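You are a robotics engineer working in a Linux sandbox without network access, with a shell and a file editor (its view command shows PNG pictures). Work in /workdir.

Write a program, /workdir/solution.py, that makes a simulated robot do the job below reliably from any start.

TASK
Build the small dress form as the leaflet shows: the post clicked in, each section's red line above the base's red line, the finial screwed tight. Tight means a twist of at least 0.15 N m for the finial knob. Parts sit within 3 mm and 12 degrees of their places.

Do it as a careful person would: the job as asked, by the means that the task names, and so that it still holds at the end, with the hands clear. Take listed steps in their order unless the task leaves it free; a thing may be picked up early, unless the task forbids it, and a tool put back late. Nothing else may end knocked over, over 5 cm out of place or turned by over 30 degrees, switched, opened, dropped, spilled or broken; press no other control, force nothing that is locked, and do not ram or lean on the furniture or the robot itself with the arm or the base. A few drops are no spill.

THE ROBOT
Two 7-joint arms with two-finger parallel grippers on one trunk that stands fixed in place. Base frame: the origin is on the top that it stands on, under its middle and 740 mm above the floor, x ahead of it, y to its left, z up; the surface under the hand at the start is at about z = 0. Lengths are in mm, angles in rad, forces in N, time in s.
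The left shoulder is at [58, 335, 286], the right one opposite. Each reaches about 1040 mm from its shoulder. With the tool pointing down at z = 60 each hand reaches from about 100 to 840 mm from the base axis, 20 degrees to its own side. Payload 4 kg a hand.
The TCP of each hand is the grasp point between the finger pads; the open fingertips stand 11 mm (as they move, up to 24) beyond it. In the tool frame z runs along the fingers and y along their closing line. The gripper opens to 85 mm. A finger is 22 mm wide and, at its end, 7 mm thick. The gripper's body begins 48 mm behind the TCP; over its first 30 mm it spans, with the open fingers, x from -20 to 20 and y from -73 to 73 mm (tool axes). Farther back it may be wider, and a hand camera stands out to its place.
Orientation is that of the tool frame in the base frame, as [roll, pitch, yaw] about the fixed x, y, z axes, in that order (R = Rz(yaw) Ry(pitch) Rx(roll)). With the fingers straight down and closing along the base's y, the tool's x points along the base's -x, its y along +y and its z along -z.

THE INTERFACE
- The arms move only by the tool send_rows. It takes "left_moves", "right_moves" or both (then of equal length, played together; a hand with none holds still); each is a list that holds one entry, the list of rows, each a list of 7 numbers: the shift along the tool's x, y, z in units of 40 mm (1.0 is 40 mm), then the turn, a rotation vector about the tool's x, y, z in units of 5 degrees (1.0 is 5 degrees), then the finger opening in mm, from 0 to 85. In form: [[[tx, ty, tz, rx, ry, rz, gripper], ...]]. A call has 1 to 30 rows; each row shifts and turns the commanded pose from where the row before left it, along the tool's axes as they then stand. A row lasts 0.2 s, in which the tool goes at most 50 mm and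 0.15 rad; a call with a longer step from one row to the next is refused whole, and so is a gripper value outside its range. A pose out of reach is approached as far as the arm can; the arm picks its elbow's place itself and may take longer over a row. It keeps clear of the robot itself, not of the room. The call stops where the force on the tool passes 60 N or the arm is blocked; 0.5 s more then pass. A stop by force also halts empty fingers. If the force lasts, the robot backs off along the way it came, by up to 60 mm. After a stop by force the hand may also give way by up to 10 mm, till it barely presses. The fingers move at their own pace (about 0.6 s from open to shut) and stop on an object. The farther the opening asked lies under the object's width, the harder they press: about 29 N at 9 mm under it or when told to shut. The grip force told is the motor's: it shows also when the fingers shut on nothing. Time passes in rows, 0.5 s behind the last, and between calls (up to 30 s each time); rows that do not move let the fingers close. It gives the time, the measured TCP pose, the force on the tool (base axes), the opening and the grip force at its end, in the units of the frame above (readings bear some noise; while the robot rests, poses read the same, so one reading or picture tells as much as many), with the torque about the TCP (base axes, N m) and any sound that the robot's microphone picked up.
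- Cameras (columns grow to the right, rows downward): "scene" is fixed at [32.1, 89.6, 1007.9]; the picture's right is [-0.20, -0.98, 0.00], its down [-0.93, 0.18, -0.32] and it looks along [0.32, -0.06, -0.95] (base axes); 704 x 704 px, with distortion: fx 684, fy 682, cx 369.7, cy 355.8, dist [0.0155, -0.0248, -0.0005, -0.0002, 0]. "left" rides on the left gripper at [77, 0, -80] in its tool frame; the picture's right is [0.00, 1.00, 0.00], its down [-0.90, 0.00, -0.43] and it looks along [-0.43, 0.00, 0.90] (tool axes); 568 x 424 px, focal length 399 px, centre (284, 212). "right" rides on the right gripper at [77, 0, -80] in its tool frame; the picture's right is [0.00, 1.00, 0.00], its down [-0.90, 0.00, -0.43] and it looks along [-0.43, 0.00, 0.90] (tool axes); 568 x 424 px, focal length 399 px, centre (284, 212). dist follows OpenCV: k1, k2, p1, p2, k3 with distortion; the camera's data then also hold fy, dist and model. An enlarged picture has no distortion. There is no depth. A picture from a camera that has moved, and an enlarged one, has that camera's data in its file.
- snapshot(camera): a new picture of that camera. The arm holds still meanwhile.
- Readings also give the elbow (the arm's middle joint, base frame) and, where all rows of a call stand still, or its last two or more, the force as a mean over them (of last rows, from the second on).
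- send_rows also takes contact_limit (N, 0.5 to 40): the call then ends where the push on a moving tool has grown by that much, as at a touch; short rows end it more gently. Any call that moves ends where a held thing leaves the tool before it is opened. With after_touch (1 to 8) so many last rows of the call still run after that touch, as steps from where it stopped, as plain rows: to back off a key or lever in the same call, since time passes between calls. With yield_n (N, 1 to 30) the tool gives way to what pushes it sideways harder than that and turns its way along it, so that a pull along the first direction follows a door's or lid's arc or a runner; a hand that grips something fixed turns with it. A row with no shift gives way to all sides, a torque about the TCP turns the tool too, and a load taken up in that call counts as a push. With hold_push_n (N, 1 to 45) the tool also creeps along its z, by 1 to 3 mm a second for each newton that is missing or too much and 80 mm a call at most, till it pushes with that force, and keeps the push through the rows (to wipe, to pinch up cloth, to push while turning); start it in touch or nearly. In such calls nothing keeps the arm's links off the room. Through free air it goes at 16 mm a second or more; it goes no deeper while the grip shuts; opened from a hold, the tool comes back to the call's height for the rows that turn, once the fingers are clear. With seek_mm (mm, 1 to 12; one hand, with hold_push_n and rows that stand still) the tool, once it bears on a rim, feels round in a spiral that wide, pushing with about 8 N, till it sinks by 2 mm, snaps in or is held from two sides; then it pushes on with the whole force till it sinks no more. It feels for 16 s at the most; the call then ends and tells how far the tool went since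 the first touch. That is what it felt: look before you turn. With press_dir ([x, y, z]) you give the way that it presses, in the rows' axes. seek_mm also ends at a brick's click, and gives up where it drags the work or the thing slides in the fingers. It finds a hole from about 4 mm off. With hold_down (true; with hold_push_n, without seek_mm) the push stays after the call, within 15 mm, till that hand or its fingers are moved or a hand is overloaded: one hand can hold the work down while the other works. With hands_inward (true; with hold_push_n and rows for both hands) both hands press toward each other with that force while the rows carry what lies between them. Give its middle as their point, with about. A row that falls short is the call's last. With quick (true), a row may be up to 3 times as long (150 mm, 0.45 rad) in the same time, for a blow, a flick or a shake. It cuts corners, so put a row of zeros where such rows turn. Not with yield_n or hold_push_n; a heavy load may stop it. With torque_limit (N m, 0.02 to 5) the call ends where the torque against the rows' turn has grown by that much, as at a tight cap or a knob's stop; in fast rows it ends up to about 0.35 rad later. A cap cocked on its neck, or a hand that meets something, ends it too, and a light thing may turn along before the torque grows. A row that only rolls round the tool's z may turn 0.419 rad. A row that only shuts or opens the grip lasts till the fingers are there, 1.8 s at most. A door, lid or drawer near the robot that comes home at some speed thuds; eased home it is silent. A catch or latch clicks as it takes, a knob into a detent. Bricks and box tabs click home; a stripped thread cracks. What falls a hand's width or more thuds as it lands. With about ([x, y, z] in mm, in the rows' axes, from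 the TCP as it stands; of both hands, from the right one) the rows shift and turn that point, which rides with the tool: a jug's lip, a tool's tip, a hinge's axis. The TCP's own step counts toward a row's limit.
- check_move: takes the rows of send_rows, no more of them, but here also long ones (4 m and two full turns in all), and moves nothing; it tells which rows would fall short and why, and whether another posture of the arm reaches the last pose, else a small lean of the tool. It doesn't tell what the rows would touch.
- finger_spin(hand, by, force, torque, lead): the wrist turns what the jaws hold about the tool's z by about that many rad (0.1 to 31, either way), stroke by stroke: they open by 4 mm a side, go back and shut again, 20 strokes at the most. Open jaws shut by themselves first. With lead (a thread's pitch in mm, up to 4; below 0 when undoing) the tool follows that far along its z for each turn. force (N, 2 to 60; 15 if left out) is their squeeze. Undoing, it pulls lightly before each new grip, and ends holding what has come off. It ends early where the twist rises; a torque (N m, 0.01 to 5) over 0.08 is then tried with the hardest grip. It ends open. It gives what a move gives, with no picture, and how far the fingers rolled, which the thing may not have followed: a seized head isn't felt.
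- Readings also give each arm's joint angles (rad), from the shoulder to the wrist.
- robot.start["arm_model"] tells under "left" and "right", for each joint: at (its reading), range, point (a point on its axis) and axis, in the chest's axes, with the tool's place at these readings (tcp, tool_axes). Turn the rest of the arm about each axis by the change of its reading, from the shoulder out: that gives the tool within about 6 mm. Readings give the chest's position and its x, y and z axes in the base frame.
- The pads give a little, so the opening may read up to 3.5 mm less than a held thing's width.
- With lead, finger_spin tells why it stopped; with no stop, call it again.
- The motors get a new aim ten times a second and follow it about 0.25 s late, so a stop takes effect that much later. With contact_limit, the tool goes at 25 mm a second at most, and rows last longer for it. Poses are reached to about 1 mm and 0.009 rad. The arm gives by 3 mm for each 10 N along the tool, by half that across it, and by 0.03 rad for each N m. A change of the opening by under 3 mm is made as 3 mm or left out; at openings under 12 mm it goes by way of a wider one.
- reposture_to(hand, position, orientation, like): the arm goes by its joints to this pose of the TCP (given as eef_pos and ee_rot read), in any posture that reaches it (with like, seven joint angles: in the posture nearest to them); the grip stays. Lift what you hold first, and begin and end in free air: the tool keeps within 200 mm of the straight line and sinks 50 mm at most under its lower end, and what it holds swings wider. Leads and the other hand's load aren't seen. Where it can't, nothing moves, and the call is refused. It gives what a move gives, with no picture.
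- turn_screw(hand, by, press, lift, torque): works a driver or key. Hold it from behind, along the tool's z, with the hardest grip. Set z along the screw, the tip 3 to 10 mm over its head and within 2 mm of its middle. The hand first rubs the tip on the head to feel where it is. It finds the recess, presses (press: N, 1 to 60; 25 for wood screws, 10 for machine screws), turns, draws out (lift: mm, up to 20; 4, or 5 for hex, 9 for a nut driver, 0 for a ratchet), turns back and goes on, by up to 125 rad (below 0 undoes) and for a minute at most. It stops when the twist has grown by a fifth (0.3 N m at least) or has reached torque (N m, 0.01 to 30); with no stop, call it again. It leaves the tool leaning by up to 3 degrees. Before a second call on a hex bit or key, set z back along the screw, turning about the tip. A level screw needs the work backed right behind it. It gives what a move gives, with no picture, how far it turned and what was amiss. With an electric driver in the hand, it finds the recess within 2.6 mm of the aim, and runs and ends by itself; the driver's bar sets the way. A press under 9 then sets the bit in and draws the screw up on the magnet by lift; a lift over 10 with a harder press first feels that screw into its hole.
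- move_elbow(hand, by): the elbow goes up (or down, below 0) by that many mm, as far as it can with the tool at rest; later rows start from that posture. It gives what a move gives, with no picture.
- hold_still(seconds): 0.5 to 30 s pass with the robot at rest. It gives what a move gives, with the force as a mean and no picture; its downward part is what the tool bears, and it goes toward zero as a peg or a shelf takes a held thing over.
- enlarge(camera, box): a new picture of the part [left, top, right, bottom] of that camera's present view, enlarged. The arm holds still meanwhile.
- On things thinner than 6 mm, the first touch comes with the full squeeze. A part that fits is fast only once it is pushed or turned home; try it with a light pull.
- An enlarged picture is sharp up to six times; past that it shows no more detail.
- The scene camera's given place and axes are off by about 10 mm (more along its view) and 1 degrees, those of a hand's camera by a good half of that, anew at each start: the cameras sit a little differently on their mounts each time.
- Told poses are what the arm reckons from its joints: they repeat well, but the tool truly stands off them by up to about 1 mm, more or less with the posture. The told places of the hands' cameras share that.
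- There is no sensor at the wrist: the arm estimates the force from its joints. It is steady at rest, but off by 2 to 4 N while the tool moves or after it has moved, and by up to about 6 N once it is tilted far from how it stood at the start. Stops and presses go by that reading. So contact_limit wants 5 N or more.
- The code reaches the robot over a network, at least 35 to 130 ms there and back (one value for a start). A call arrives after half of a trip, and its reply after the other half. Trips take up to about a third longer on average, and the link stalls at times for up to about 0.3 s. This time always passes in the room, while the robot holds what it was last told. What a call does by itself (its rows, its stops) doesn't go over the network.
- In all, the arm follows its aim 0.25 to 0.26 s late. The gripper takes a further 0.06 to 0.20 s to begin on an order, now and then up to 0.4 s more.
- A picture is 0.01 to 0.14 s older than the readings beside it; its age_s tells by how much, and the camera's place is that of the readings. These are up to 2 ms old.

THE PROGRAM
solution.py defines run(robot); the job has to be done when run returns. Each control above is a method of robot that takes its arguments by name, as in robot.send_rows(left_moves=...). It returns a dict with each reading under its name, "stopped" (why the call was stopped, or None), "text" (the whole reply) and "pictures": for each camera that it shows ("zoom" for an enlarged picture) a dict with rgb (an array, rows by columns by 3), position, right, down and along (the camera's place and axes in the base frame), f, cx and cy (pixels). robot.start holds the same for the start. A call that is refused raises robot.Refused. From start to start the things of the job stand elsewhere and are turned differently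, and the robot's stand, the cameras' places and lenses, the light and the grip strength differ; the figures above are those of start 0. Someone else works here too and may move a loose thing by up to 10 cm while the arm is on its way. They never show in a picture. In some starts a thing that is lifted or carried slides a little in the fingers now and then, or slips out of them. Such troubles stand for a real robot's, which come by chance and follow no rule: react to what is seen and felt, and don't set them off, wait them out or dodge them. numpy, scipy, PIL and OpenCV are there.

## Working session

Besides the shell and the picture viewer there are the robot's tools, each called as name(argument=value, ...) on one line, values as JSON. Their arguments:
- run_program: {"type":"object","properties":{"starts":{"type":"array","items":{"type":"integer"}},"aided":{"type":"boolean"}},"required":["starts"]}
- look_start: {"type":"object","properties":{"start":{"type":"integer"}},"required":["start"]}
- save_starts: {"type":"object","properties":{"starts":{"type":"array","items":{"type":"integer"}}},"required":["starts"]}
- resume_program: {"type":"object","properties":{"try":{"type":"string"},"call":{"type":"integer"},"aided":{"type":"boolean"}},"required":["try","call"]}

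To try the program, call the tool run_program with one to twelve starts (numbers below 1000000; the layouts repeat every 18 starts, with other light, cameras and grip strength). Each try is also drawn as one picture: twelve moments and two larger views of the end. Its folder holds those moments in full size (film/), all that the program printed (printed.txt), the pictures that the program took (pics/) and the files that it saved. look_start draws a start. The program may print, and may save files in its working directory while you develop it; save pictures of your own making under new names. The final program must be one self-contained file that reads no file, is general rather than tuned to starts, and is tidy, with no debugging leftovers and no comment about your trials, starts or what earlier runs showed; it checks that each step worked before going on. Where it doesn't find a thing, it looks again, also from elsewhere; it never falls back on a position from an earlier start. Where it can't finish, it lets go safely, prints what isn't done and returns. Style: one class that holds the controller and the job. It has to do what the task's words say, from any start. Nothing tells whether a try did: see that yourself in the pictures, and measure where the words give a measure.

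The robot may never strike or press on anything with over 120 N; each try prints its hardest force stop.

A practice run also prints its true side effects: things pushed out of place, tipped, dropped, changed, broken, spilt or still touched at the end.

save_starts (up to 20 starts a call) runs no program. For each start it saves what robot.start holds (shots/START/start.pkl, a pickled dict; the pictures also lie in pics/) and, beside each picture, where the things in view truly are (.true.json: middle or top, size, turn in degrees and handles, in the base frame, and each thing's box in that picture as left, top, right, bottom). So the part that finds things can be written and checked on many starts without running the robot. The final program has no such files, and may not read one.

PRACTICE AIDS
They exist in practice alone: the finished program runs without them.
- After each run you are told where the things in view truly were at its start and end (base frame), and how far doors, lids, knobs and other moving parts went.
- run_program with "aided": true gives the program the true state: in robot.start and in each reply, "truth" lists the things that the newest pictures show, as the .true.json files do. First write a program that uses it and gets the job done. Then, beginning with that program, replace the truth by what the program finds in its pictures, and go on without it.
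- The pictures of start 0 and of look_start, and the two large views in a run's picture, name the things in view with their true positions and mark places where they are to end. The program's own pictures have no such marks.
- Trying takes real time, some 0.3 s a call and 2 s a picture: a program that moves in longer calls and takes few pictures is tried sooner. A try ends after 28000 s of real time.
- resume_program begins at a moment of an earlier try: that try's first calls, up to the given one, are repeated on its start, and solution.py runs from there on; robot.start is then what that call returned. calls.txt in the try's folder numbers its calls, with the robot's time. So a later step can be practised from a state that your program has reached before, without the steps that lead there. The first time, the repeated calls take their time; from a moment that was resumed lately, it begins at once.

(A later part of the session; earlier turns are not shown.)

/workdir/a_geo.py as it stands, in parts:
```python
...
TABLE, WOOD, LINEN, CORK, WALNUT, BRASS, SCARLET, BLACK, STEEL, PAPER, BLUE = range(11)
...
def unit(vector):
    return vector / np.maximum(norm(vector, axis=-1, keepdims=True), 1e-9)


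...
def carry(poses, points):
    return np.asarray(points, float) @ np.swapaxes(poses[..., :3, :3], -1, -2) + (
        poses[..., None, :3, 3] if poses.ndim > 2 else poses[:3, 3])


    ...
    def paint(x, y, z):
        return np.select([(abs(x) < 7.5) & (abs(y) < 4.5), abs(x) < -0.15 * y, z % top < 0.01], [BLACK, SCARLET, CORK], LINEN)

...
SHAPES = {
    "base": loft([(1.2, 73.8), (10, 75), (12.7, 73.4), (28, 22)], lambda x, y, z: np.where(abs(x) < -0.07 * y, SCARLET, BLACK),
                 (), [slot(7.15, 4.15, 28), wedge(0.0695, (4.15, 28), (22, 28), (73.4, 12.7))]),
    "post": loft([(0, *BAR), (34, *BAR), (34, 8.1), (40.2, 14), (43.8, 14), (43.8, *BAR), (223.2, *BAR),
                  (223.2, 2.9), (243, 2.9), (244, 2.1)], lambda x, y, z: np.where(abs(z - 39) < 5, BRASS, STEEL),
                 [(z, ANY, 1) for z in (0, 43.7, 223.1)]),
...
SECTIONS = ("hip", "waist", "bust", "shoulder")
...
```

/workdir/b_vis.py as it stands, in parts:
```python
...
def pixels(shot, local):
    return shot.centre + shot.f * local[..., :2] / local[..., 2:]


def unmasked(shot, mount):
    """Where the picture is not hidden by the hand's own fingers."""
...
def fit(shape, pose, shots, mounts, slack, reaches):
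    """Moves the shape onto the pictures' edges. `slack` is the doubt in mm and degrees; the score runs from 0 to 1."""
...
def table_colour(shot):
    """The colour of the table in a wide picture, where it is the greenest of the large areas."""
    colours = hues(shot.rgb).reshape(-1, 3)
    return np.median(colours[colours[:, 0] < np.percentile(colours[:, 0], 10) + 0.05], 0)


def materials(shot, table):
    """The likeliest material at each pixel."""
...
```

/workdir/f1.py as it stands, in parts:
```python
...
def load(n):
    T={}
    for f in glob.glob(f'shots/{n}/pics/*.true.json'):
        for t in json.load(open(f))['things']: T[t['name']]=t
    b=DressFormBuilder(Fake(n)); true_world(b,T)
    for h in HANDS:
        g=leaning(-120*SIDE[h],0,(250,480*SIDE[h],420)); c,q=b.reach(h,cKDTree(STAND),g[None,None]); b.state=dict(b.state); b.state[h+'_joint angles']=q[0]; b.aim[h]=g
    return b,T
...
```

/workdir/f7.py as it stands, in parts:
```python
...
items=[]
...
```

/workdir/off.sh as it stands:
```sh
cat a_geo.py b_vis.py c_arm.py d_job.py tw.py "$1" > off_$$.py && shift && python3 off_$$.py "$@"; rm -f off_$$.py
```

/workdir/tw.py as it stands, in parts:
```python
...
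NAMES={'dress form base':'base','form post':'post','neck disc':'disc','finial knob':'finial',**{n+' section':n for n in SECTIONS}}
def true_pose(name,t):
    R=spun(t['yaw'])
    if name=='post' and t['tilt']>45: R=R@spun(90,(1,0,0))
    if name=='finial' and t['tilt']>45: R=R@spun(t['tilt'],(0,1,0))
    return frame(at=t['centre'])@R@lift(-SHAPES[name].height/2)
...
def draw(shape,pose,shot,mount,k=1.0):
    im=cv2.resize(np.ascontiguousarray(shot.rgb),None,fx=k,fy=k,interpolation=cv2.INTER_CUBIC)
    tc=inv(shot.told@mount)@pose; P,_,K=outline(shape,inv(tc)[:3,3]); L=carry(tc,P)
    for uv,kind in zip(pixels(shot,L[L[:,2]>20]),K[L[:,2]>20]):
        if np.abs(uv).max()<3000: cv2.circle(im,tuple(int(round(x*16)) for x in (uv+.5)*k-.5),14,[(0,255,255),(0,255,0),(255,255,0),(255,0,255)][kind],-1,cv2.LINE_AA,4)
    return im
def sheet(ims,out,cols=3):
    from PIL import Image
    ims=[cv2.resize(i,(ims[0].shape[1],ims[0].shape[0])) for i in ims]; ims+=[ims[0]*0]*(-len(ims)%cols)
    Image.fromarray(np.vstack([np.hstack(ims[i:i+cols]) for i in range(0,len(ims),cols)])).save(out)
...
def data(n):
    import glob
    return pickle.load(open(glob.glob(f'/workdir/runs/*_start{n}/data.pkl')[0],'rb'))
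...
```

```bash
cd /workdir; cat d_job.py; cat tw.py
```

```text
    # Looking

    def view(self, point, yaw, lean, distance):
        """The tool pose from which the camera looks at a point."""
        tool = leaning(yaw, lean)
        camera = tool @ LENS
        return frame(tool[:3, :3], point - camera[:3, 2] * distance - camera[:3, 3])

    def go_to_any(self, hand, goals, costs=0.0):
        """Travels to the easiest of some poses."""
        cost, q = self.rate(hand, self.obstacles(hand), np.array(goals)[:, None], [self.state[hand + "_width"]])
        cost = cost + costs
        return any(self.travel(hand, goals[i], q[i]) for i in np.argsort(cost)[:3] if np.isfinite(cost[i]))

    def park(self, hand):
        if abs(self.aim[hand][1, 3]) < 440 or self.aim[hand][2, 3] < 400:
            self.go_to_any(hand, [leaning(-yaw * SIDE[hand], 0, (250, 470 * SIDE[hand], 430)) for yaw in (0, 60, 120)])

    def calibrate(self, hand):
        """Finds how the camera sits on the hand, from views of the base all round."""
        shape, middle, views = SHAPES["base"], self.poses["base"][:3, 3] + 20 * UP, []
        for yaw, lean, distance in ((150, 25, 400), (150, 0, 270), (90, 0, 270), (30, 0, 270), (-30, 0, 270), (-60, -20, 300)):
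            goals = [self.view(middle, -SIDE[hand] * (yaw + more), lean, distance) for more in (0, -20, 20)]
            if self.go_to_any(hand, goals, np.array([0, 0.5, 0.5])):
                shot = self.picture(hand, middle, 100)
                pose, score = fit(shape, self.poses["base"], [shot], self.mounts, (15, 15, 15, 2, 2, 5), (16, 10, 6, 3, 2, 1.2, 1))
                self.log("calibrate", shape, pose, shot, score)
                if score > 0.45:
                    views.append((shot.told, inv(shot.told @ self.mounts[hand]) @ pose @ lift(20)))

        def misses(x):
            base = inv(frame(turn(UP * x[8]) @ self.poses["base"][:3, :3], (x[6], x[7], 20)))
            gaps = np.array([untwist(base @ told @ twist(x[:6]) @ seen) for told, seen in views])
            return np.concatenate([(gaps * [1, 1, 0.5, 50, 50, 100]).ravel(), x[:6] * np.repeat([0.05, 25], 3)])

        answer = least_squares(misses, [0] * 6 + [*middle[:2], 0], loss="soft_l1", f_scale=0.5)
        print(hand, answer.x[:3], answer.x[3:6] * 1000, answer.x[6:], np.abs(answer.fun[:-6]).reshape(-1, 6).max(0), len(views))
        self.mounts[hand] = twist(answer.x[:6])
        self.poses["base"] = frame(turn(UP * answer.x[8]) @ self.poses["base"][:3, :3], (*answer.x[6:8], 0))

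    def close_up(self, hand, name, pose):
        shape = SHAPES[name]
        if name == "post":
            return self.picture(hand)
        return self.picture(hand, carry(pose, UP * shape.height / 2), 1.25 * shape.radii.max() + 10)

    def measure(self, name, pose, shots, doubt):
        """Fits a part's pose to pictures, starting `doubt` mm or so from it."""
        tilt = 1.5 * doubt if name != "post" else 0.5 * doubt
        slack = (doubt, doubt, doubt, tilt, tilt, 1e-3 if name in ("disc", "finial") else 1.5 * doubt)
        reaches = [reach for reach in (12, 8, 5, 3, 2, 1.5, 1, 1) if reach <= 2 * doubt]
        pose, score = fit(SHAPES[name], pose, shots, self.mounts, slack, reaches)
        self.log(name, SHAPES[name], pose, shots[-1], score)
        return pose, score

    # Planning

    def seat(self, name):
        """Where a part sits in the finished form."""
        stack = [*SECTIONS, "disc", "finial"]
        height = 0 if name == "post" else 43.8 + sum(SHAPES[below].height for below in stack[:stack.index(name)])
        return self.poses["base"] @ lift(SOCKET_FLOOR + height)

    def entry(self, name):
        """How far over its seat a part is clear of what it goes into or onto."""
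        top = 28 if name == "post" else SOCKET_FLOOR + SHAPES["post"].height
        return top - self.seat(name)[2, 3]

    def rate_grips(self, hand, name, choice, places, rise, taking):
        """Cost and posture for each grip at each place, to take the part up there or to put it down."""
        routes = np.array([[lift(rise) @ tool, lift(rise / 2) @ tool, tool, tool @ lift(-BACK_OFF)]
                           for grip in choice for tool in places @ grip.pose])
        cost, q = self.rate(hand, self.obstacles(hand, name), routes[:, ::-1] if taking else routes,
                            (choice[0].width, choice[0].gape))
        return cost.reshape(len(choice), -1), q.reshape(len(choice), -1, 7)

    def free_spots(self, name):
        """Flat, free places near a part where it can be stood."""
        radius = SHAPES[name].radii.max()
        size = int(2 * (radius + 10) / CELL)
        flat = ndimage.maximum_filter(self.floor, size) == ndimage.minimum_filter(self.floor, size)
        cells = np.argwhere(flat[::8, ::8]) * 8
        spots = np.column_stack([cells * CELL + GRID, self.floor[tuple(cells.T)]])
        spots = spots[(np.abs(spots[:, :2] - (340, 0)) < (200, 520)).all(1)]
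        spots = spots[self.obstacles("left", name).query(spots + 20 * UP)[0] > radius + 35]
        chosen = []
        for spot in spots[np.argsort(norm(spots - self.poses[name][:3, 3], axis=1))]:
            if all(norm(spot - other) > 75 for other in chosen):
                chosen.append(spot)
        return np.array(chosen[:14])

    def plan(self, name, shunned):
        """The next leg for a part: hand, grip, and the place to stand it for a new grip (None: onto the form)."""
        choice, turns = grips(name), SYMMETRY[name]
        take, put, legs = {}, {}, []
        extra = np.array([grip.cost for grip in choice])
        for hand in HANDS:
            take[hand] = self.rate_grips(hand, name, choice, self.poses[name] @ turns, 60, True)[0].min(1) + extra
            take[hand] += [3 * shunned.count((hand, i)) for i in range(len(choice))]
            put[hand] = self.rate_grips(hand, name, choice, self.seat(name) @ turns, self.entry(name) + 25, False)[0].min(1)
            if name == "finial":
                put[hand][1:] = np.inf
            legs += [(cost, hand, i, None) for i, cost in enumerate(take[hand] + put[hand])]
        least, last_hand, last = min((cost + extra[i], hand, i) for hand in HANDS for i, cost in enumerate(put[hand]))
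        if name != "post" and min(leg[0] for leg in legs) > least + 3:
            spots = self.free_spots(name)
            places = np.array([frame(at=spot) @ yaw for spot in spots for yaw in ROUND[::2]])
            again = self.rate_grips(last_hand, name, [choice[last]], places, 60, True)[0].reshape(len(spots), -1)
            if len(turns) > 1:
                again[:] = again.min(1, keepdims=True)
            again = (again + norm(spots - self.poses[name][:3, 3], axis=1)[:, None] / 400).ravel() + least + 1.5
            good = np.argsort(again)[:24]
            for hand in HANDS:
                first = [i for i in np.argsort(take[hand])[:4] if np.isfinite(take[hand][i])]
                if first:
                    costs = self.rate_grips(hand, name, [choice[i] for i in first], places[good], 60, False)[0] + again[good]
                    legs += [(take[hand][i] + row.min(), hand, i, places[good[row.argmin()]]) for i, row in zip(first, costs)]
        cost, *leg = min(legs, key=lambda leg: leg[0])
        print("plan", name, round(cost, 2), round(least, 2), leg[0], desc(choice[leg[1]]), None if leg[2] is None else leg[2][:3, 3])
        return leg if np.isfinite(cost) else None

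    # Handling

    def take(self, hand, name, grip):
        """Picks a part up, looking at it again on the way in."""
        (cost,), (q,) = self.rate_grips(hand, name, [grip], self.poses[name] @ SYMMETRY[name], 60, True)
        tool = SYMMETRY[name][cost.argmin()] @ grip.pose
        self.jaws(hand, grip.gape)
        if not self.travel(hand, self.poses[name] @ tool @ lift(-BACK_OFF), q[cost.argmin()]):
            return False
        shots = []
        for back, doubt in ((30, 4), (0, 2), (0, 1.5)):
            shots.append(self.close_up(hand, name, self.poses[name]))
            self.poses[name], score = self.measure(name, self.poses[name], shots[-2:], doubt)
            self.glide(hand, self.poses[name] @ tool @ lift(-back), 5, contact_limit=10)
        brief(self, hand, "at")
        width = self.jaws(hand, 0)
        brief(self, hand, "shut")
        self.held = SimpleNamespace(hand=hand, name=name, grip=grip, width=width, pose=inv(self.aim[hand]) @ self.poses.pop(name))
        self.held.pose[1, 3] -= carry(self.held.pose @ grip.pose, (0, 0, 0))[1]
        self.glide(hand, lift(60) @ self.aim[hand], 12)
        brief(self, hand, "up")
        return self.check_hold(3)

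    def check_hold(self, doubt):
        """Measures how the held part sits in the fingers; tells whether it is still there."""
        held = self.held
        shot = self.close_up(held.hand, held.name, self.aim[held.hand] @ held.pose)
        pose, score = self.measure(held.name, self.aim[held.hand] @ held.pose, [shot], doubt)
        print("   in hand moved", untwist(inv(self.aim[held.hand] @ held.pose) @ pose) * [1, 1, 1, 57, 57, 57])
        held.pose = inv(self.aim[held.hand]) @ pose
        return score > 0.4

    def bring(self, places, rise):
        """Carries the held part to `rise` over the easiest of the places, and tells which that is."""
        held = self.held
        grip = SimpleNamespace(**{**vars(held.grip), "pose": inv(held.pose)})
        (cost,), (q,) = self.rate_grips(held.hand, held.name, [held.grip], places, rise, False)
        for i in np.argsort(cost)[:3]:
            if np.isfinite(cost[i]) and self.travel(held.hand, lift(rise) @ places[i] @ grip.pose, q[i]):
                return places[i]
        return None

    def steer(self, pose, stride=10.0, **options):
        """Moves the held part straight to a pose."""
        return self.glide(self.held.hand, pose @ inv(self.held.pose), stride, **options)

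    def press(self, force, rows=3, **options):
        """Pushes the held part straight down."""
        hand = self.held.hand
        reply = self.rest(hand, rows, hold_push_n=force, press_dir=(-self.aim[hand][2, :3]).tolist(), **options)
        self.aim[hand] = self.reading(hand)
        brief(self, hand, "press")
        return reply

    def release(self):
        held, self.held = self.held, None
        self.poses[held.name] = self.aim[held.hand] @ held.pose
        self.jaws(held.hand, held.grip.gape)
        self.glide(held.hand, self.aim[held.hand] @ lift(-BACK_OFF), 12)

    def stand(self, place):
        """Stands the held part on the table or a board."""
        hand = self.held.hand
        self.bring(place[None], 60)
        self.check_hold(2)
        self.steer(lift(5) @ place, 5, contact_limit=10)
        self.steer(lift(-5) @ place, 0.8, contact_limit=5)
        brief(self, hand, "stood")
        self.release()

    def click_post(self):
        hand, entry = self.held.hand, self.entry("post")
        seat = self.bring(self.seat("post") @ SYMMETRY["post"], entry + 40)
        turned = inv(self.poses["base"]) @ seat
        for over in (15, 3):
            self.check_hold(2)
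            shot = self.picture(hand, self.poses["base"][:3, 3] + 20 * UP, 85)
            base, score = fit(SHAPES["base"], self.poses["base"], [shot], self.mounts, (3, 3, 0.3, 0.1, 0.1, 1), (3, 2, 1.5, 1))
            self.log("base", SHAPES["base"], base, shot, score)
            print(untwist(inv(self.poses["base"]) @ base))
            self.steer(lift(entry + over) @ base @ turned, 5, contact_limit=10)
        self.picture(hand, self.poses["base"][:3, 3] + 28 * UP, 30)
        brief(self, hand, "over")
        self.press(15, seek_mm=4)
        print((self.aim[hand] @ self.held.pose)[:3, 3])
        self.press(30)
        print((self.aim[hand] @ self.held.pose)[:3, 3])
        self.picture(hand, self.poses["base"][:3, 3] + 28 * UP, 30)
        self.release()
        shot = self.picture(hand)
        print(self.measure("post", self.poses["post"], [shot], 3))

    def find_post(self, hand):
        """Measures the post's tip from two places side by side."""
        start, shots = self.aim[hand], []
        for side in (-25, 25):
            self.glide(hand, start @ frame(at=(0, side, 0)), 15)
            shots.append(self.picture(hand, carry(self.poses["post"], UP * 215), 45))
        pose, score = fit(SHAPES["post"], self.poses["post"], shots, self.mounts, (2, 2, 1, 0.1, 0.1, 0.5), (3, 2, 1.5, 1, 1))
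        for shot in shots:
            self.log("tip", SHAPES["post"], pose, shot, score)
        print("   post off", untwist(inv(self.poses["post"]) @ pose))
        return pose[:3, 3] - self.poses["post"][:3, 3]

    def thread(self, name):
        hand, entry = self.held.hand, self.entry(name)
        seat = self.bring(self.seat(name) @ SYMMETRY[name], entry + 25)
        self.check_hold(2)
        seat = frame(at=self.find_post(hand)) @ seat
        self.steer(lift(entry + 25) @ seat)
        self.steer(lift(entry + 3) @ seat, 5, contact_limit=8)
        self.picture(hand)
        brief(self, hand, "over")
        if name == "finial":
            return self.screw(seat)
        for attempt in range(4):
            self.steer(lift(max(0, entry - 28)) @ seat, 1.5, contact_limit=6)
            brief(self, hand, "down")
            now = self.aim[hand] @ self.held.pose
            print("   height over seat", now[2, 3] - seat[2, 3], "entry", entry)
            if now[2, 3] - seat[2, 3] < max(0, entry - 28) + 3:
                break
            self.press(8, seek_mm=3)
            now = self.aim[hand] @ self.held.pose
            seat = frame(at=(now - seat)[:3, 3] * [1, 1, 0]) @ seat
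            if now[2, 3] - seat[2, 3] < max(0, entry - 28) + 3:
                break
        if now[2, 3] - seat[2, 3] > 6:
            self.steer(lift(5) @ seat, 4, contact_limit=12)
            brief(self, hand, "slid")
        self.steer(lift(-4) @ seat, 1, contact_limit=7)
        brief(self, hand, "seated")
        print("   height over seat", (self.aim[hand] @ self.held.pose)[2, 3] - seat[2, 3])
        self.release()
        self.poses[name] = self.seat(name)
        self.picture(hand)

    def screw(self, seat):
        hand = self.held.hand
        self.steer(lift(-3) @ seat, 0.7, contact_limit=5)
        brief(self, hand, "touch")
        print("   height over seat", (self.aim[hand] @ self.held.pose)[2, 3] - seat[2, 3])
        self.picture(hand, seat[:3, 3] + 10 * UP, 40)

import pickle, time
np.set_printoptions(precision=2,suppress=True,linewidth=200)
NAMES={'dress form base':'base','form post':'post','neck disc':'disc','finial knob':'finial',**{n+' section':n for n in SECTIONS}}
def true_pose(name,t):
    R=spun(t['yaw'])
    if name=='post' and t['tilt']>45: R=R@spun(90,(1,0,0))
    if name=='finial' and t['tilt']>45: R=R@spun(t['tilt'],(0,1,0))
    return frame(at=t['centre'])@R@lift(-SHAPES[name].height/2)
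def true_world(b,T):
    b.poses={NAMES[n]:true_pose(NAMES[n],t) for n,t in T.items() if n in NAMES}
    xy=np.moveaxis(np.indices(GRID_SHAPE),0,-1)*CELL+GRID; room=[]
    for n,t in T.items():
        if 'board' in n:
            l=(xy-t['centre'][:2])@spun(t['yaw'])[:2,:2]; b.floor[(np.abs(l)<np.array(t['size'][:2])/2+4).all(-1)]=9
        if 'leaflet' in n:
            u,s=np.meshgrid(np.linspace(-210,210,43),np.linspace(0,1,30)); 
            room.append(carry(frame(at=[*t['centre'][:2],0])@spun(t['yaw']),np.column_stack([u.ravel(),-96.5+135*s.ravel(),265*s.ravel()])))
            y,z=np.meshgrid(np.arange(-900,900,20),np.arange(0,1000,20)); room.append(np.column_stack([y.ravel()*0+t['centre'][0]+93,y.ravel(),z.ravel()]))
        if 'shorts' in n:
            c=np.array(t['corners'],float); u,v=[a.ravel()[:,None] for a in np.meshgrid(*[np.linspace(0,1,20)]*2)]
            p=(c[0]*(1-u)+c[1]*u)*(1-v)+(c[3]*(1-u)+c[2]*u)*v
            room+=[p*[1,1,0]+UP*z for z in (20,60,100)]
    x,z=np.meshgrid(np.arange(-100,900,20),np.arange(0,1000,20)); room.append(np.column_stack([x.ravel(),x.ravel()*0+T['post parts board']['centre'][1]-445,z.ravel()]))
    b.room=np.vstack(room)
def brief(b,h,tag=''):
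    r=b.state
    t=[l for l in r['text'].split('\n') if not any(l.startswith(k) for k in('chest','left_','right_','time_s','left joints','right joints'))]
    print(' ',tag,'t',r['time_s'],h,r[h+'_eef_pos'],'F',r[h+'_force'],'M',r[h+'_moment'],'w',r[h+'_width'],r[h+'_finger_force'],'q',r[h+'_joint angles'],'|',r['stopped'],'|',t)
def draw(shape,pose,shot,mount,k=1.0):
    im=cv2.resize(np.ascontiguousarray(shot.rgb),None,fx=k,fy=k,interpolation=cv2.INTER_CUBIC)
    tc=inv(shot.told@mount)@pose; P,_,K=outline(shape,inv(tc)[:3,3]); L=carry(tc,P)
    for uv,kind in zip(pixels(shot,L[L[:,2]>20]),K[L[:,2]>20]):
        if np.abs(uv).max()<3000: cv2.circle(im,tuple(int(round(x*16)) for x in (uv+.5)*k-.5),14,[(0,255,255),(0,255,0),(255,255,0),(255,0,255)][kind],-1,cv2.LINE_AA,4)
    return im
def sheet(ims,out,cols=3):
    from PIL import Image
    ims=[cv2.resize(i,(ims[0].shape[1],ims[0].shape[0])) for i in ims]; ims+=[ims[0]*0]*(-len(ims)%cols)
    Image.fromarray(np.vstack([np.hstack(ims[i:i+cols]) for i in range(0,len(ims),cols)])).save(out)
def desc(g):
    p=g.pose; yaw=np.degrees(np.arctan2(p[0,1],-p[1,1])); R=(spun(-yaw)@p); return f'y{yaw:.0f} L{np.degrees(np.arctan2(R[0,2],-R[2,2])):.0f} {p[0,3]:.0f},{p[2,3]:.0f}'
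LOG=[]
def _log(s,tag,shape,pose,shot,score):
    im=draw(shape,pose,shot,s.mounts[shot.hand]); cv2.putText(im,f'{len(LOG)} {tag} {score:.2f}',(5,22),0,.7,(255,255,0),2); LOG.append(im)
    print('   fit',len(LOG)-1,tag,round(score,2),carry(pose,UP*shape.height/2),'tilt',np.degrees(np.arccos(np.clip(pose[2,2],-1,1))).round(1),'yaw',np.degrees(np.arctan2(pose[1,0],pose[0,0])).round(1))
DressFormBuilder.log=_log
def flush():
    for i in range(0,len(LOG),16): sheet([cv2.resize(x,(426,318),interpolation=cv2.INTER_AREA) for x in LOG[i:i+16]],f'log{i//16}.png',4)
def save(b,f='state.pkl'): pickle.dump({k:v for k,v in vars(b).items() if k not in('robot','state','links','chest')},open(f,'wb'))
def load_shot(path,hand,width):
    import json
    from PIL import Image
    j=json.load(open(path+'.json')); axes=Rotation.from_matrix(np.column_stack([j['right'],j['down'],j['along']])).as_matrix()
    return SimpleNamespace(hand=hand,rgb=np.array(Image.open(path+'.png').convert('RGB')),told=frame(axes,j['position']),f=j['f'],cache={},centre=np.array([j['cx'],j['cy']])-.5,width=width)
_note=DressFormBuilder.note
def _n(s,r):
    t=[l for l in r['text'].split('\n') if l and not any(l.startswith(k) for k in('chest','left_','right_','time_s','left joints','right joints'))]
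    if t or r['stopped']: print('     !',r['time_s'],[x[:230] for x in t] or r['stopped'])
    return _note(s,r)
DressFormBuilder.note=_n
def boot(robot,st='/workdir/runs/009_start0/state.pkl',n=0):
    b=DressFormBuilder(SimpleNamespace(start={**pickle.load(open(f'/workdir/shots/{n}/start.pkl','rb')),**robot.start})); b.robot=robot
    st=pickle.load(open(st,'rb')); st.pop('aim'); vars(b).update(st)
    return b
def data(n):
    import glob
    return pickle.load(open(glob.glob(f'/workdir/runs/*_start{n}/data.pkl')[0],'rb'))
COLS=np.array([(0,110,0),(255,200,150),(150,150,0),(220,100,40),(120,0,120),(255,230,0),(255,0,0),(0,0,0),(0,200,255),(230,230,230),(0,0,255),(90,90,90)],np.uint8)
```

```bash
cd /workdir; cat e6.py; cat f1.py; ls runs | head -60; python3 - <<'E'
import pickle,glob
d=pickle.load(open(glob.glob('/workdir/runs/*_start108/data.pkl')[0],'rb'))
print(d.keys())
for k,v in d['T'].items(): print(k,v)
print([ (v['hand'],v['yaw'],list(v.keys())) for v in d['views']])
E
```

```text
def run(robot):
    import json,glob
    b=DressFormBuilder(robot); T={t['name']:t for t in robot.start['truth']}
    D=dict(views=[]); rng=np.random.default_rng(1)
    def snap(h):
        r=robot.snapshot(camera=h)
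        for t in r.get('truth',[]): T[t['name']]=t
    try:
        for h in HANDS: b.glide(h,lift(max(0,420-b.aim[h][2,3]))@b.aim[h])
        b.room=np.array([(570,y,z) for y in range(-900,900,20) for z in range(0,1000,20)]+[(x,y,280) for y in range(-900,900,20) for x in range(0,600,20)],float)
        for h in HANDS: b.park(h)
        for h in HANDS:
            print(b.go_to_any(h,[b.view(np.array([330,230*SIDE[h],0]),0,25,620)])); snap(h); brief(b,h); b.park(h)
        true_world(b,T); D['T']=T
        for h in HANDS: b.calibrate(h); b.park(h)
        D['mounts']=b.mounts; D['base']=b.poses['base']
        for h in HANDS:
            s=SIDE[h]
            for yaw,lean,d in ((0,25,620),(180,0,540),(90*s,-10,480),(-90*s,-10,480)):
                ok=b.go_to_any(h,[b.view(np.array([330,(230 if lean>0 else 270)*s,0]),yaw+m,lean,d) for m in (0,20,-20)],np.array([0,1,1])); print(h,yaw,ok)
                if not ok: continue
                v=dict(hand=h,yaw=yaw,wide=b.picture(h),zoom={})
                for n,p in b.poses.items():
                    c=carry(p,UP*SHAPES[n].height/2)
                    if (n in SECTIONS)==(h=='left') and n!='base': v['zoom'][n]=b.picture(h,c+rng.normal(size=3)*[6,6,0],{'post':150,'disc':45,'finial':45}.get(n,75))
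                D['views'].append(v)
            b.park(h)
    finally:
        pickle.dump(D,open('data.pkl','wb')); flush()
import json,glob
class Fake:
    def __init__(s,n): s.start=pickle.load(open(f'shots/{n}/start.pkl','rb'))
def load(n):
    T={}
    for f in glob.glob(f'shots/{n}/pics/*.true.json'):
        for t in json.load(open(f))['things']: T[t['name']]=t
    b=DressFormBuilder(Fake(n)); true_world(b,T)
    for h in HANDS:
        g=leaning(-120*SIDE[h],0,(250,480*SIDE[h],420)); c,q=b.reach(h,cKDTree(STAND),g[None,None]); b.state=dict(b.state); b.state[h+'_joint angles']=q[0]; b.aim[h]=g
    return b,T
def desc(g):
    p=g.pose; yaw=np.degrees(np.arctan2(p[0,1],-p[1,1])); R=(spun(-yaw)@p); return f'y{yaw:.0f} L{np.degrees(np.arctan2(R[0,2],-R[2,2])):.0f} {p[0,3]:.0f},{p[2,3]:.0f}'
if __name__=='__main__':
  for n in SHAPES:
    if n!='base': print(n,[desc(g) for g in grips(n)])
  for n in range(18):
    b,T=load(n); B=b.poses['base']; print(n,B[:2,3],T['dress form base']['yaw']); t0=time.time()
    z=4
    for name in ('post',*SECTIONS,'disc','finial'):
        seat=B@lift(z); out=[]
        for h in HANDS:
            tree=b.obstacles(h,name); G=grips(name); S=SYMMETRY[name]
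            rise=40 if name=='post' else 248+15-z
            routes=[[lift(rise)@seat@s@g.pose,lift(rise/2)@seat@s@g.pose,seat@s@g.pose,seat@s@g.pose@lift(-70)] for g in G for s in S]
            c,q=b.rate(h,tree,routes,[G[0].width,G[0].gape]); c=c.reshape(len(G),-1).min(1)+[g.cost for g in G]
            if name=='post' and name in b.poses:
                P=b.poses[name]; routes=[[P@s@g.pose@lift(-70),P@s@g.pose,lift(60)@P@s@g.pose] for g in G for s in S]
                c+=b.rate(h,tree,routes,[G[0].width,G[0].gape])[0].reshape(len(G),-1).min(1)
            i=c.argmin(); out.append(f'{h[0]} {c[i]:.1f} {desc(G[i])} n{np.isfinite(c).sum()}')
        print('   ',name,out)
        b.poses[name]=seat; z+=43.8 if name=='post' else SHAPES[name].height
    print(time.time()-t0)
002_start1
003_start5
004_start0
005_start0
006_start10
007_start2
008_start11
009_start0
010_start0
011_start0
012_start0
013_start0
014_start0
015_start0
016_start0
017_start0
018_start0
019_start0
020_start0
021_start0
022_start108
022_start109
022_start110
022_start111
022_start112
022_start113
022_start114
022_start115
022_start116
022_start117
022_start118
022_start119
dict_keys(['views', 'T', 'mounts', 'base'])
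dress form base {'name': 'dress form base', 'centre': [397.0, 10.0, 14.0], 'size': [150.0, 150.0, 28.0], 'yaw': 89.0, 'tilt': 0, 'foot_top_z': [0.0, 28.0]}
hip section {'name': 'hip section', 'centre': [248.0, 357.0, 31.0], 'size': [88.0, 55.0, 45.0], 'yaw': 27.0, 'tilt': 13, 'foot_top_z': [-3.0, 64.0]}
waist section {'name': 'waist section', 'centre': [417.0, 219.0, 32.0], 'size': [78.0, 50.0, 45.0], 'yaw': -106.0, 'tilt': 0, 'foot_top_z': [9.0, 54.0]}
bust section {'name': 'bust section', 'centre': [292.0, 233.0, 30.0], 'size': [80.0, 55.0, 42.0], 'yaw': 61.0, 'tilt': 0, 'foot_top_z': [9.0, 51.0]}
shoulder section {'name': 'shoulder section', 'centre': [490.0, 341.0, 30.0], 'size': [90.0, 50.0, 48.0], 'yaw': 113.0, 'tilt': 12, 'foot_top_z': [-2.0, 62.0]}
neck disc {'name': 'neck disc', 'centre': [276.0, -205.0, 14.0], 'size': [32.0, 32.0, 10.0], 'yaw': 70.0, 'tilt': 0, 'foot_top_z': [9.0, 19.0]}
form post {'name': 'form post', 'centre': [407.0, -278.0, 27.0], 'size': [28.0, 28.0, 244.0], 'yaw': -1.0, 'tilt': 90, 'foot_top_z': [13.0, 41.0]}
finial knob {'name': 'finial knob', 'centre': [332.0, -269.0, 22.0], 'size': [27.0, 27.0, 34.0], 'yaw': 151.0, 'tilt': 93, 'foot_top_z': [8.0, 37.0]}
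torso parts board {'name': 'torso parts board', 'centre': [363.0, 288.0, 5.0], 'size': [270.0, 220.0, 9.0], 'yaw': -91.0, 'tilt': 0, 'foot_top_z': [0.0, 9.0]}
dress form leaflet {'name': 'dress form leaflet', 'centre': [608.0, -21.0, 133.0], 'size': [420.0, 193.0, 265.0], 'yaw': -87.0, 'tilt': 0, 'foot_top_z': [0.0, 265.0]}
blue sample shorts {'name': 'blue sample shorts', 'centre': [350.0, 543.0, 31.0], 'corners': [[214.0, 505.0, 14.0], [422.0, 458.0, 67.0], [462.0, 568.0, 5.0], [322.0, 648.0, 9.0]], 'top_z': 102.0, 'own_corners': [[308.0, 503.0, 1.0], [435.0, 531.0, 2.0], [400.0, 580.0, 2.0], [264.0, 590.0, 1.0]], 'lies_open': 0.23, 'neck': [353.0, 651.0, 4.0]}
post parts board {'name': 'post parts board', 'centre': [362.0, -277.0, 14.0], 'size': [280.0, 200.0, 27.0], 'yaw': -91.0, 'tilt': 0, 'foot_top_z': [0.0, 27.0]}
[('left', 0, ['hand', 'yaw', 'wide', 'zoom']), ('left', 180, ['hand', 'yaw', 'wide', 'zoom']), ('left', 90, ['hand', 'yaw', 'wide', 'zoom']), ('left', -90, ['hand', 'yaw', 'wide', 'zoom']), ('right', 0, ['hand', 'yaw', 'wide', 'zoom']), ('right', 180, ['hand', 'yaw', 'wide', 'zoom']), ('right', -90, ['hand', 'yaw', 'wide', 'zoom']), ('right', 90, ['hand', 'yaw', 'wide', 'zoom'])]
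```

View /workdir/start0/pics/000_scene.png

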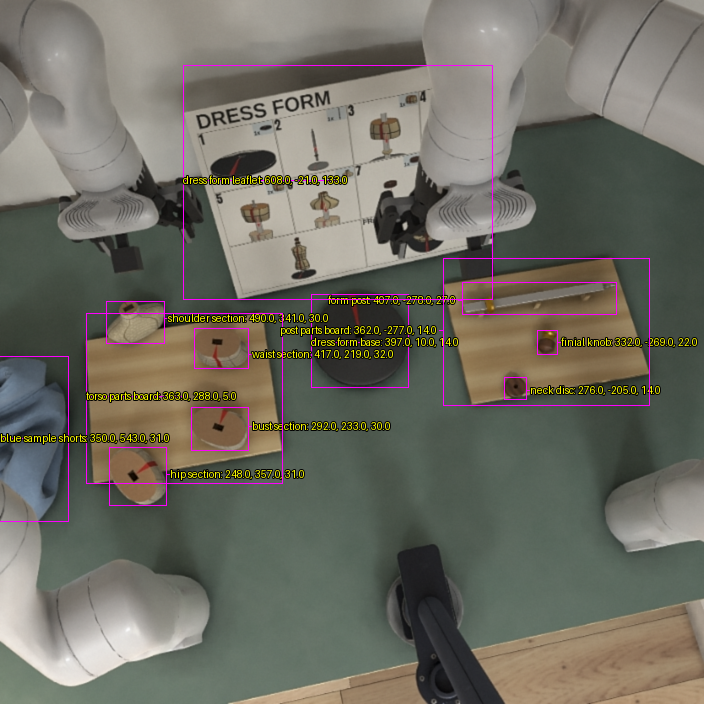

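```bash
cd /workdir; cat > f8.py <<'E'
SP=pickle.load(open('secposes.pkl','rb')); print(type(SP), list(SP.keys())[:5])
C=np.zeros((11,11)); ims=[]
for n in range(108,120):
    D=data(n); T=D['T']; poses={NAMES[k]:true_pose(NAMES[k],t) for k,t in T.items() if k in NAMES}; poses['base']=D['base']
    for s in SECTIONS:
        p=SP[(n,s)] if (n,s) in SP else SP[(s,n)]
        poses[s]=p
    tab={v['hand']:table_colour(v['wide']) for v in D['views'] if v['yaw']==0}
    for v in D['views']:
        sh=v['wide']; lab=materials(sh,tab[sh.hand]); m=unmasked(sh,D['mounts'][sh.hand])
        for name,p in poses.items():
            S=SHAPES[name]; tc=inv(sh.told@D['mounts'][sh.hand])@p; L=carry(tc,S.skin); f=-(unit(L)*(S.outward@tc[:3,:3].T)).sum(1)
            uv=pixels(sh,L).round().astype(int); ok=(f>.3)&(uv>=0).all(1)&(uv<(568,424)).all(1)
            uv=uv[ok]; k=m[uv[:,1],uv[:,0]]>0
            np.add.at(C,(S.paint[ok][k],lab[uv[k,1],uv[k,0]]),f[ok][k])
    if n in (108,111,115):
        for s in SECTIONS:
            shots=[v['zoom'][s] for v in D['views'] if s in v['zoom']]
            t0=time.time(); p,sc=fit(SHAPES[s],poses[s],shots,D['mounts'],(3,3,3,3,3,3),(3,2,1.5)); 
            p1,s1=fit(SHAPES[s],p,shots[2:3],D['mounts'],(2,2,2,1,1,1),(2,1.5,1)); print(n,s,round(sc,2),round(s1,2),round(time.time()-t0,2))
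            ims.append(draw(SHAPES[s],p1,shots[2],D['mounts']['left'])[40:-40,110:-110])
print('TABLE,WOOD,LINEN,CORK,WALNUT,BRASS,SCARLET,BLACK,STEEL,PAPER,BLUE'); print(C/np.maximum(C.sum(1,keepdims=True),1))
sheet(ims,'v/a.png',4)
E
sh off.sh f8.py
```

```text
<class 'dict'> ['hip', 'waist', 'bust', 'shoulder']Traceback (most recent call last):
  File "/workdir/off_3190.py", line 947, in <module>
    p=SP[(n,s)] if (n,s) in SP else SP[(s,n)]
                                    ~~^^^^^^^
KeyError: ('hip', 108)
```

```bash
cd /workdir; python3 -c "
import pickle; S=pickle.load(open('secposes.pkl','rb')); print(type(S['hip']), len(S['hip']), S['hip'][0] if isinstance(S['hip'],list) else list(S['hip'].items())[0])"; cat f7.py | head -40
```

```text
<class 'list'> 12 [[ 8.75369686e-01 -4.32687640e-01 -2.15660194e-01  2.53857366e+02]
 [ 4.43098330e-01  8.96473013e-01 -8.32174970e-05  3.56036558e+02]
 [ 1.93369551e-01 -9.54858259e-02  9.76468470e-01  8.34154689e+00]
 [ 0.00000000e+00  0.00000000e+00  0.00000000e+00  1.00000000e+00]]
import sys
exec(open('f6.py').read().split('DS=')[0])
k=sys.argv[1]; DS=[data(n) for n in range(108,120)]; A=pickle.load(open('secposes.pkl','rb'))[k]
def make(p):
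    top,front=p[-1][0],p[-1][3]
    return loft(p,[(top,ANY),(0,ANY)],slot(7.5,4.5,top)+slot(7.5,4.5,0)+wedge(0.08 if k=='shoulder' else 0.145,(4.5,top),(front,top)))
p=np.array([(*r,2.0 if r[1]<20 else 2.38,0) for r in PROF[k]],float)
items=[]
for D,a in zip(DS,A):
    for v in D['views']:
        if k in v['zoom']: items.append([v['zoom'][k],D['mounts'],a,a])
n=len(p); free=[(i,j) for i in range(n) for j in ((1,2,3,4,5) if k=='bust' and 0<i<n-1 else (1,2,3,4))]
p0=p.copy()
for reach in (3,2,2,1.5,1.2,1,1):
    sh=make(p); dr=[]
    for i,j in free:
        q=p.copy(); q[i,j]+=.01; dr.append((make(q).radii-sh.radii)/.01)
    H=np.zeros((len(free),)*2); g=np.zeros(len(free)); sc=[]
    for it in items:
        s,M,a,pose=it
        stiff=1/(np.array([2,2,2,.7,.7,.7])*np.repeat([1,np.pi/180],3))**2
        m=match(sh,pose,s,M[s.hand],reach)
        if m is None: continue
        J,G,C=m; drift=untwist(inv(a)@pose); ch=np.zeros(6)
        tc=inv(s.told@M[s.hand])@pose; pts,acr,kinds=outline(sh,inv(tc)[:3,3]); L=carry(tc,pts); uv=pixels(s,L)
        seen=(L[:,2]>20)&(ndimage.map_coordinates(unmasked(s,M[s.hand]),uv.T[::-1],order=0)>0); pts,acr,kinds=pts[seen],acr[seen],kinds[seen]
        for w in reach*np.array([.7,.5,.4,.3,.25,.25]):
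            miss=G-(J@ch)[:,None]; like=C*np.exp(-.5*(miss/w)**2); W=like.max(1); miss=miss[np.arange(len(miss)),like.argmax(1)]
            S=J.T*W/(3*w)**2; Hp=S@J+np.diag(stiff); d=np.linalg.solve(Hp,S@miss-stiff*(drift+ch)); ch+=d
        miss=miss-J@d; it[3]=pose@twist(ch); sc.append(W.mean())
        row=np.interp(pts[:,2],sh.levels,np.arange(n)); th=np.arctan2(pts[:,1],pts[:,0])%(2*np.pi); co=[row,th*SPOKES/2/np.pi]
        on=(kinds==ANY)*(acr[:,0]*np.cos(th)+acr[:,1]*np.sin(th))
        B=np.column_stack([ndimage.map_coordinates(x,co,order=1,mode='nearest')*on for x in dr]); SB=B.T*W/(3*w)**2
        H+=SB@B-SB@J@np.linalg.solve(Hp,S@B); g+=SB@miss
    R=[]; r=[]
    idx={f:i for i,f in enumerate(free)}
    for (i,j),c in idx.items():
        e=np.zeros(len(free)); e[c]=1/(.3 if j==4 else 2); R.append(e); r.append((p0[i,j]-p[i,j])*e[c])
        if j==4 and (i+1,j) in idx: e=np.zeros(len(free)); e[c]=40; e[idx[i+1,j]]=-40; R.append(e); r.append(-40*(p[i,j]-p[i+1,j]))
        if j<4 and k!='shoulder' and 0<i<n-1:
```

```bash
cd /workdir; sed -i 's/p=SP\[(n,s)\] if (n,s) in SP else SP\[(s,n)\]/p=SP[s][n-108]/; 1s/; print.*//' f8.py; sh off.sh f8.py
```

```text
108 hip 0.45 0.61 0.14
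108 waist 0.47 0.51 0.16
108 bust 0.46 0.47 0.17
108 shoulder 0.36 0.48 0.13
111 hip 0.49 0.56 0.21
111 waist 0.46 0.5 0.27
111 bust 0.45 0.39 0.21
111 shoulder 0.47 0.52 0.25
115 hip 0.36 0.54 0.23
115 waist 0.33 0.54 0.23
115 bust 0.4 0.46 0.23
115 shoulder 0.35 0.45 0.28
TABLE,WOOD,LINEN,CORK,WALNUT,BRASS,SCARLET,BLACK,STEEL,PAPER,BLUE
[[0.   0.   0.   0.   0.   0.   0.   0.   0.   0.   0.  ]
 [0.   0.   0.   0.   0.   0.   0.   0.   0.   0.   0.  ]
 [0.   0.11 0.82 0.01 0.02 0.   0.01 0.   0.03 0.   0.  ]
 [0.   0.   0.01 0.93 0.05 0.   0.01 0.   0.   0.   0.  ]
 [0.01 0.03 0.02 0.06 0.78 0.09 0.   0.   0.   0.   0.  ]
 [0.04 0.05 0.05 0.01 0.12 0.7  0.   0.   0.03 0.   0.  ]
 [0.   0.   0.   0.   0.06 0.   0.93 0.   0.   0.   0.  ]
 [0.01 0.   0.   0.   0.01 0.   0.04 0.92 0.02 0.   0.  ]
 [0.   0.03 0.09 0.   0.   0.02 0.   0.   0.84 0.02 0.  ]
 [0.   0.   0.   0.   0.   0.   0.   0.   0.   0.   0.  ]
 [0.   0.   0.   0.   0.   0.   0.   0.   0.   0.   0.  ]]
```

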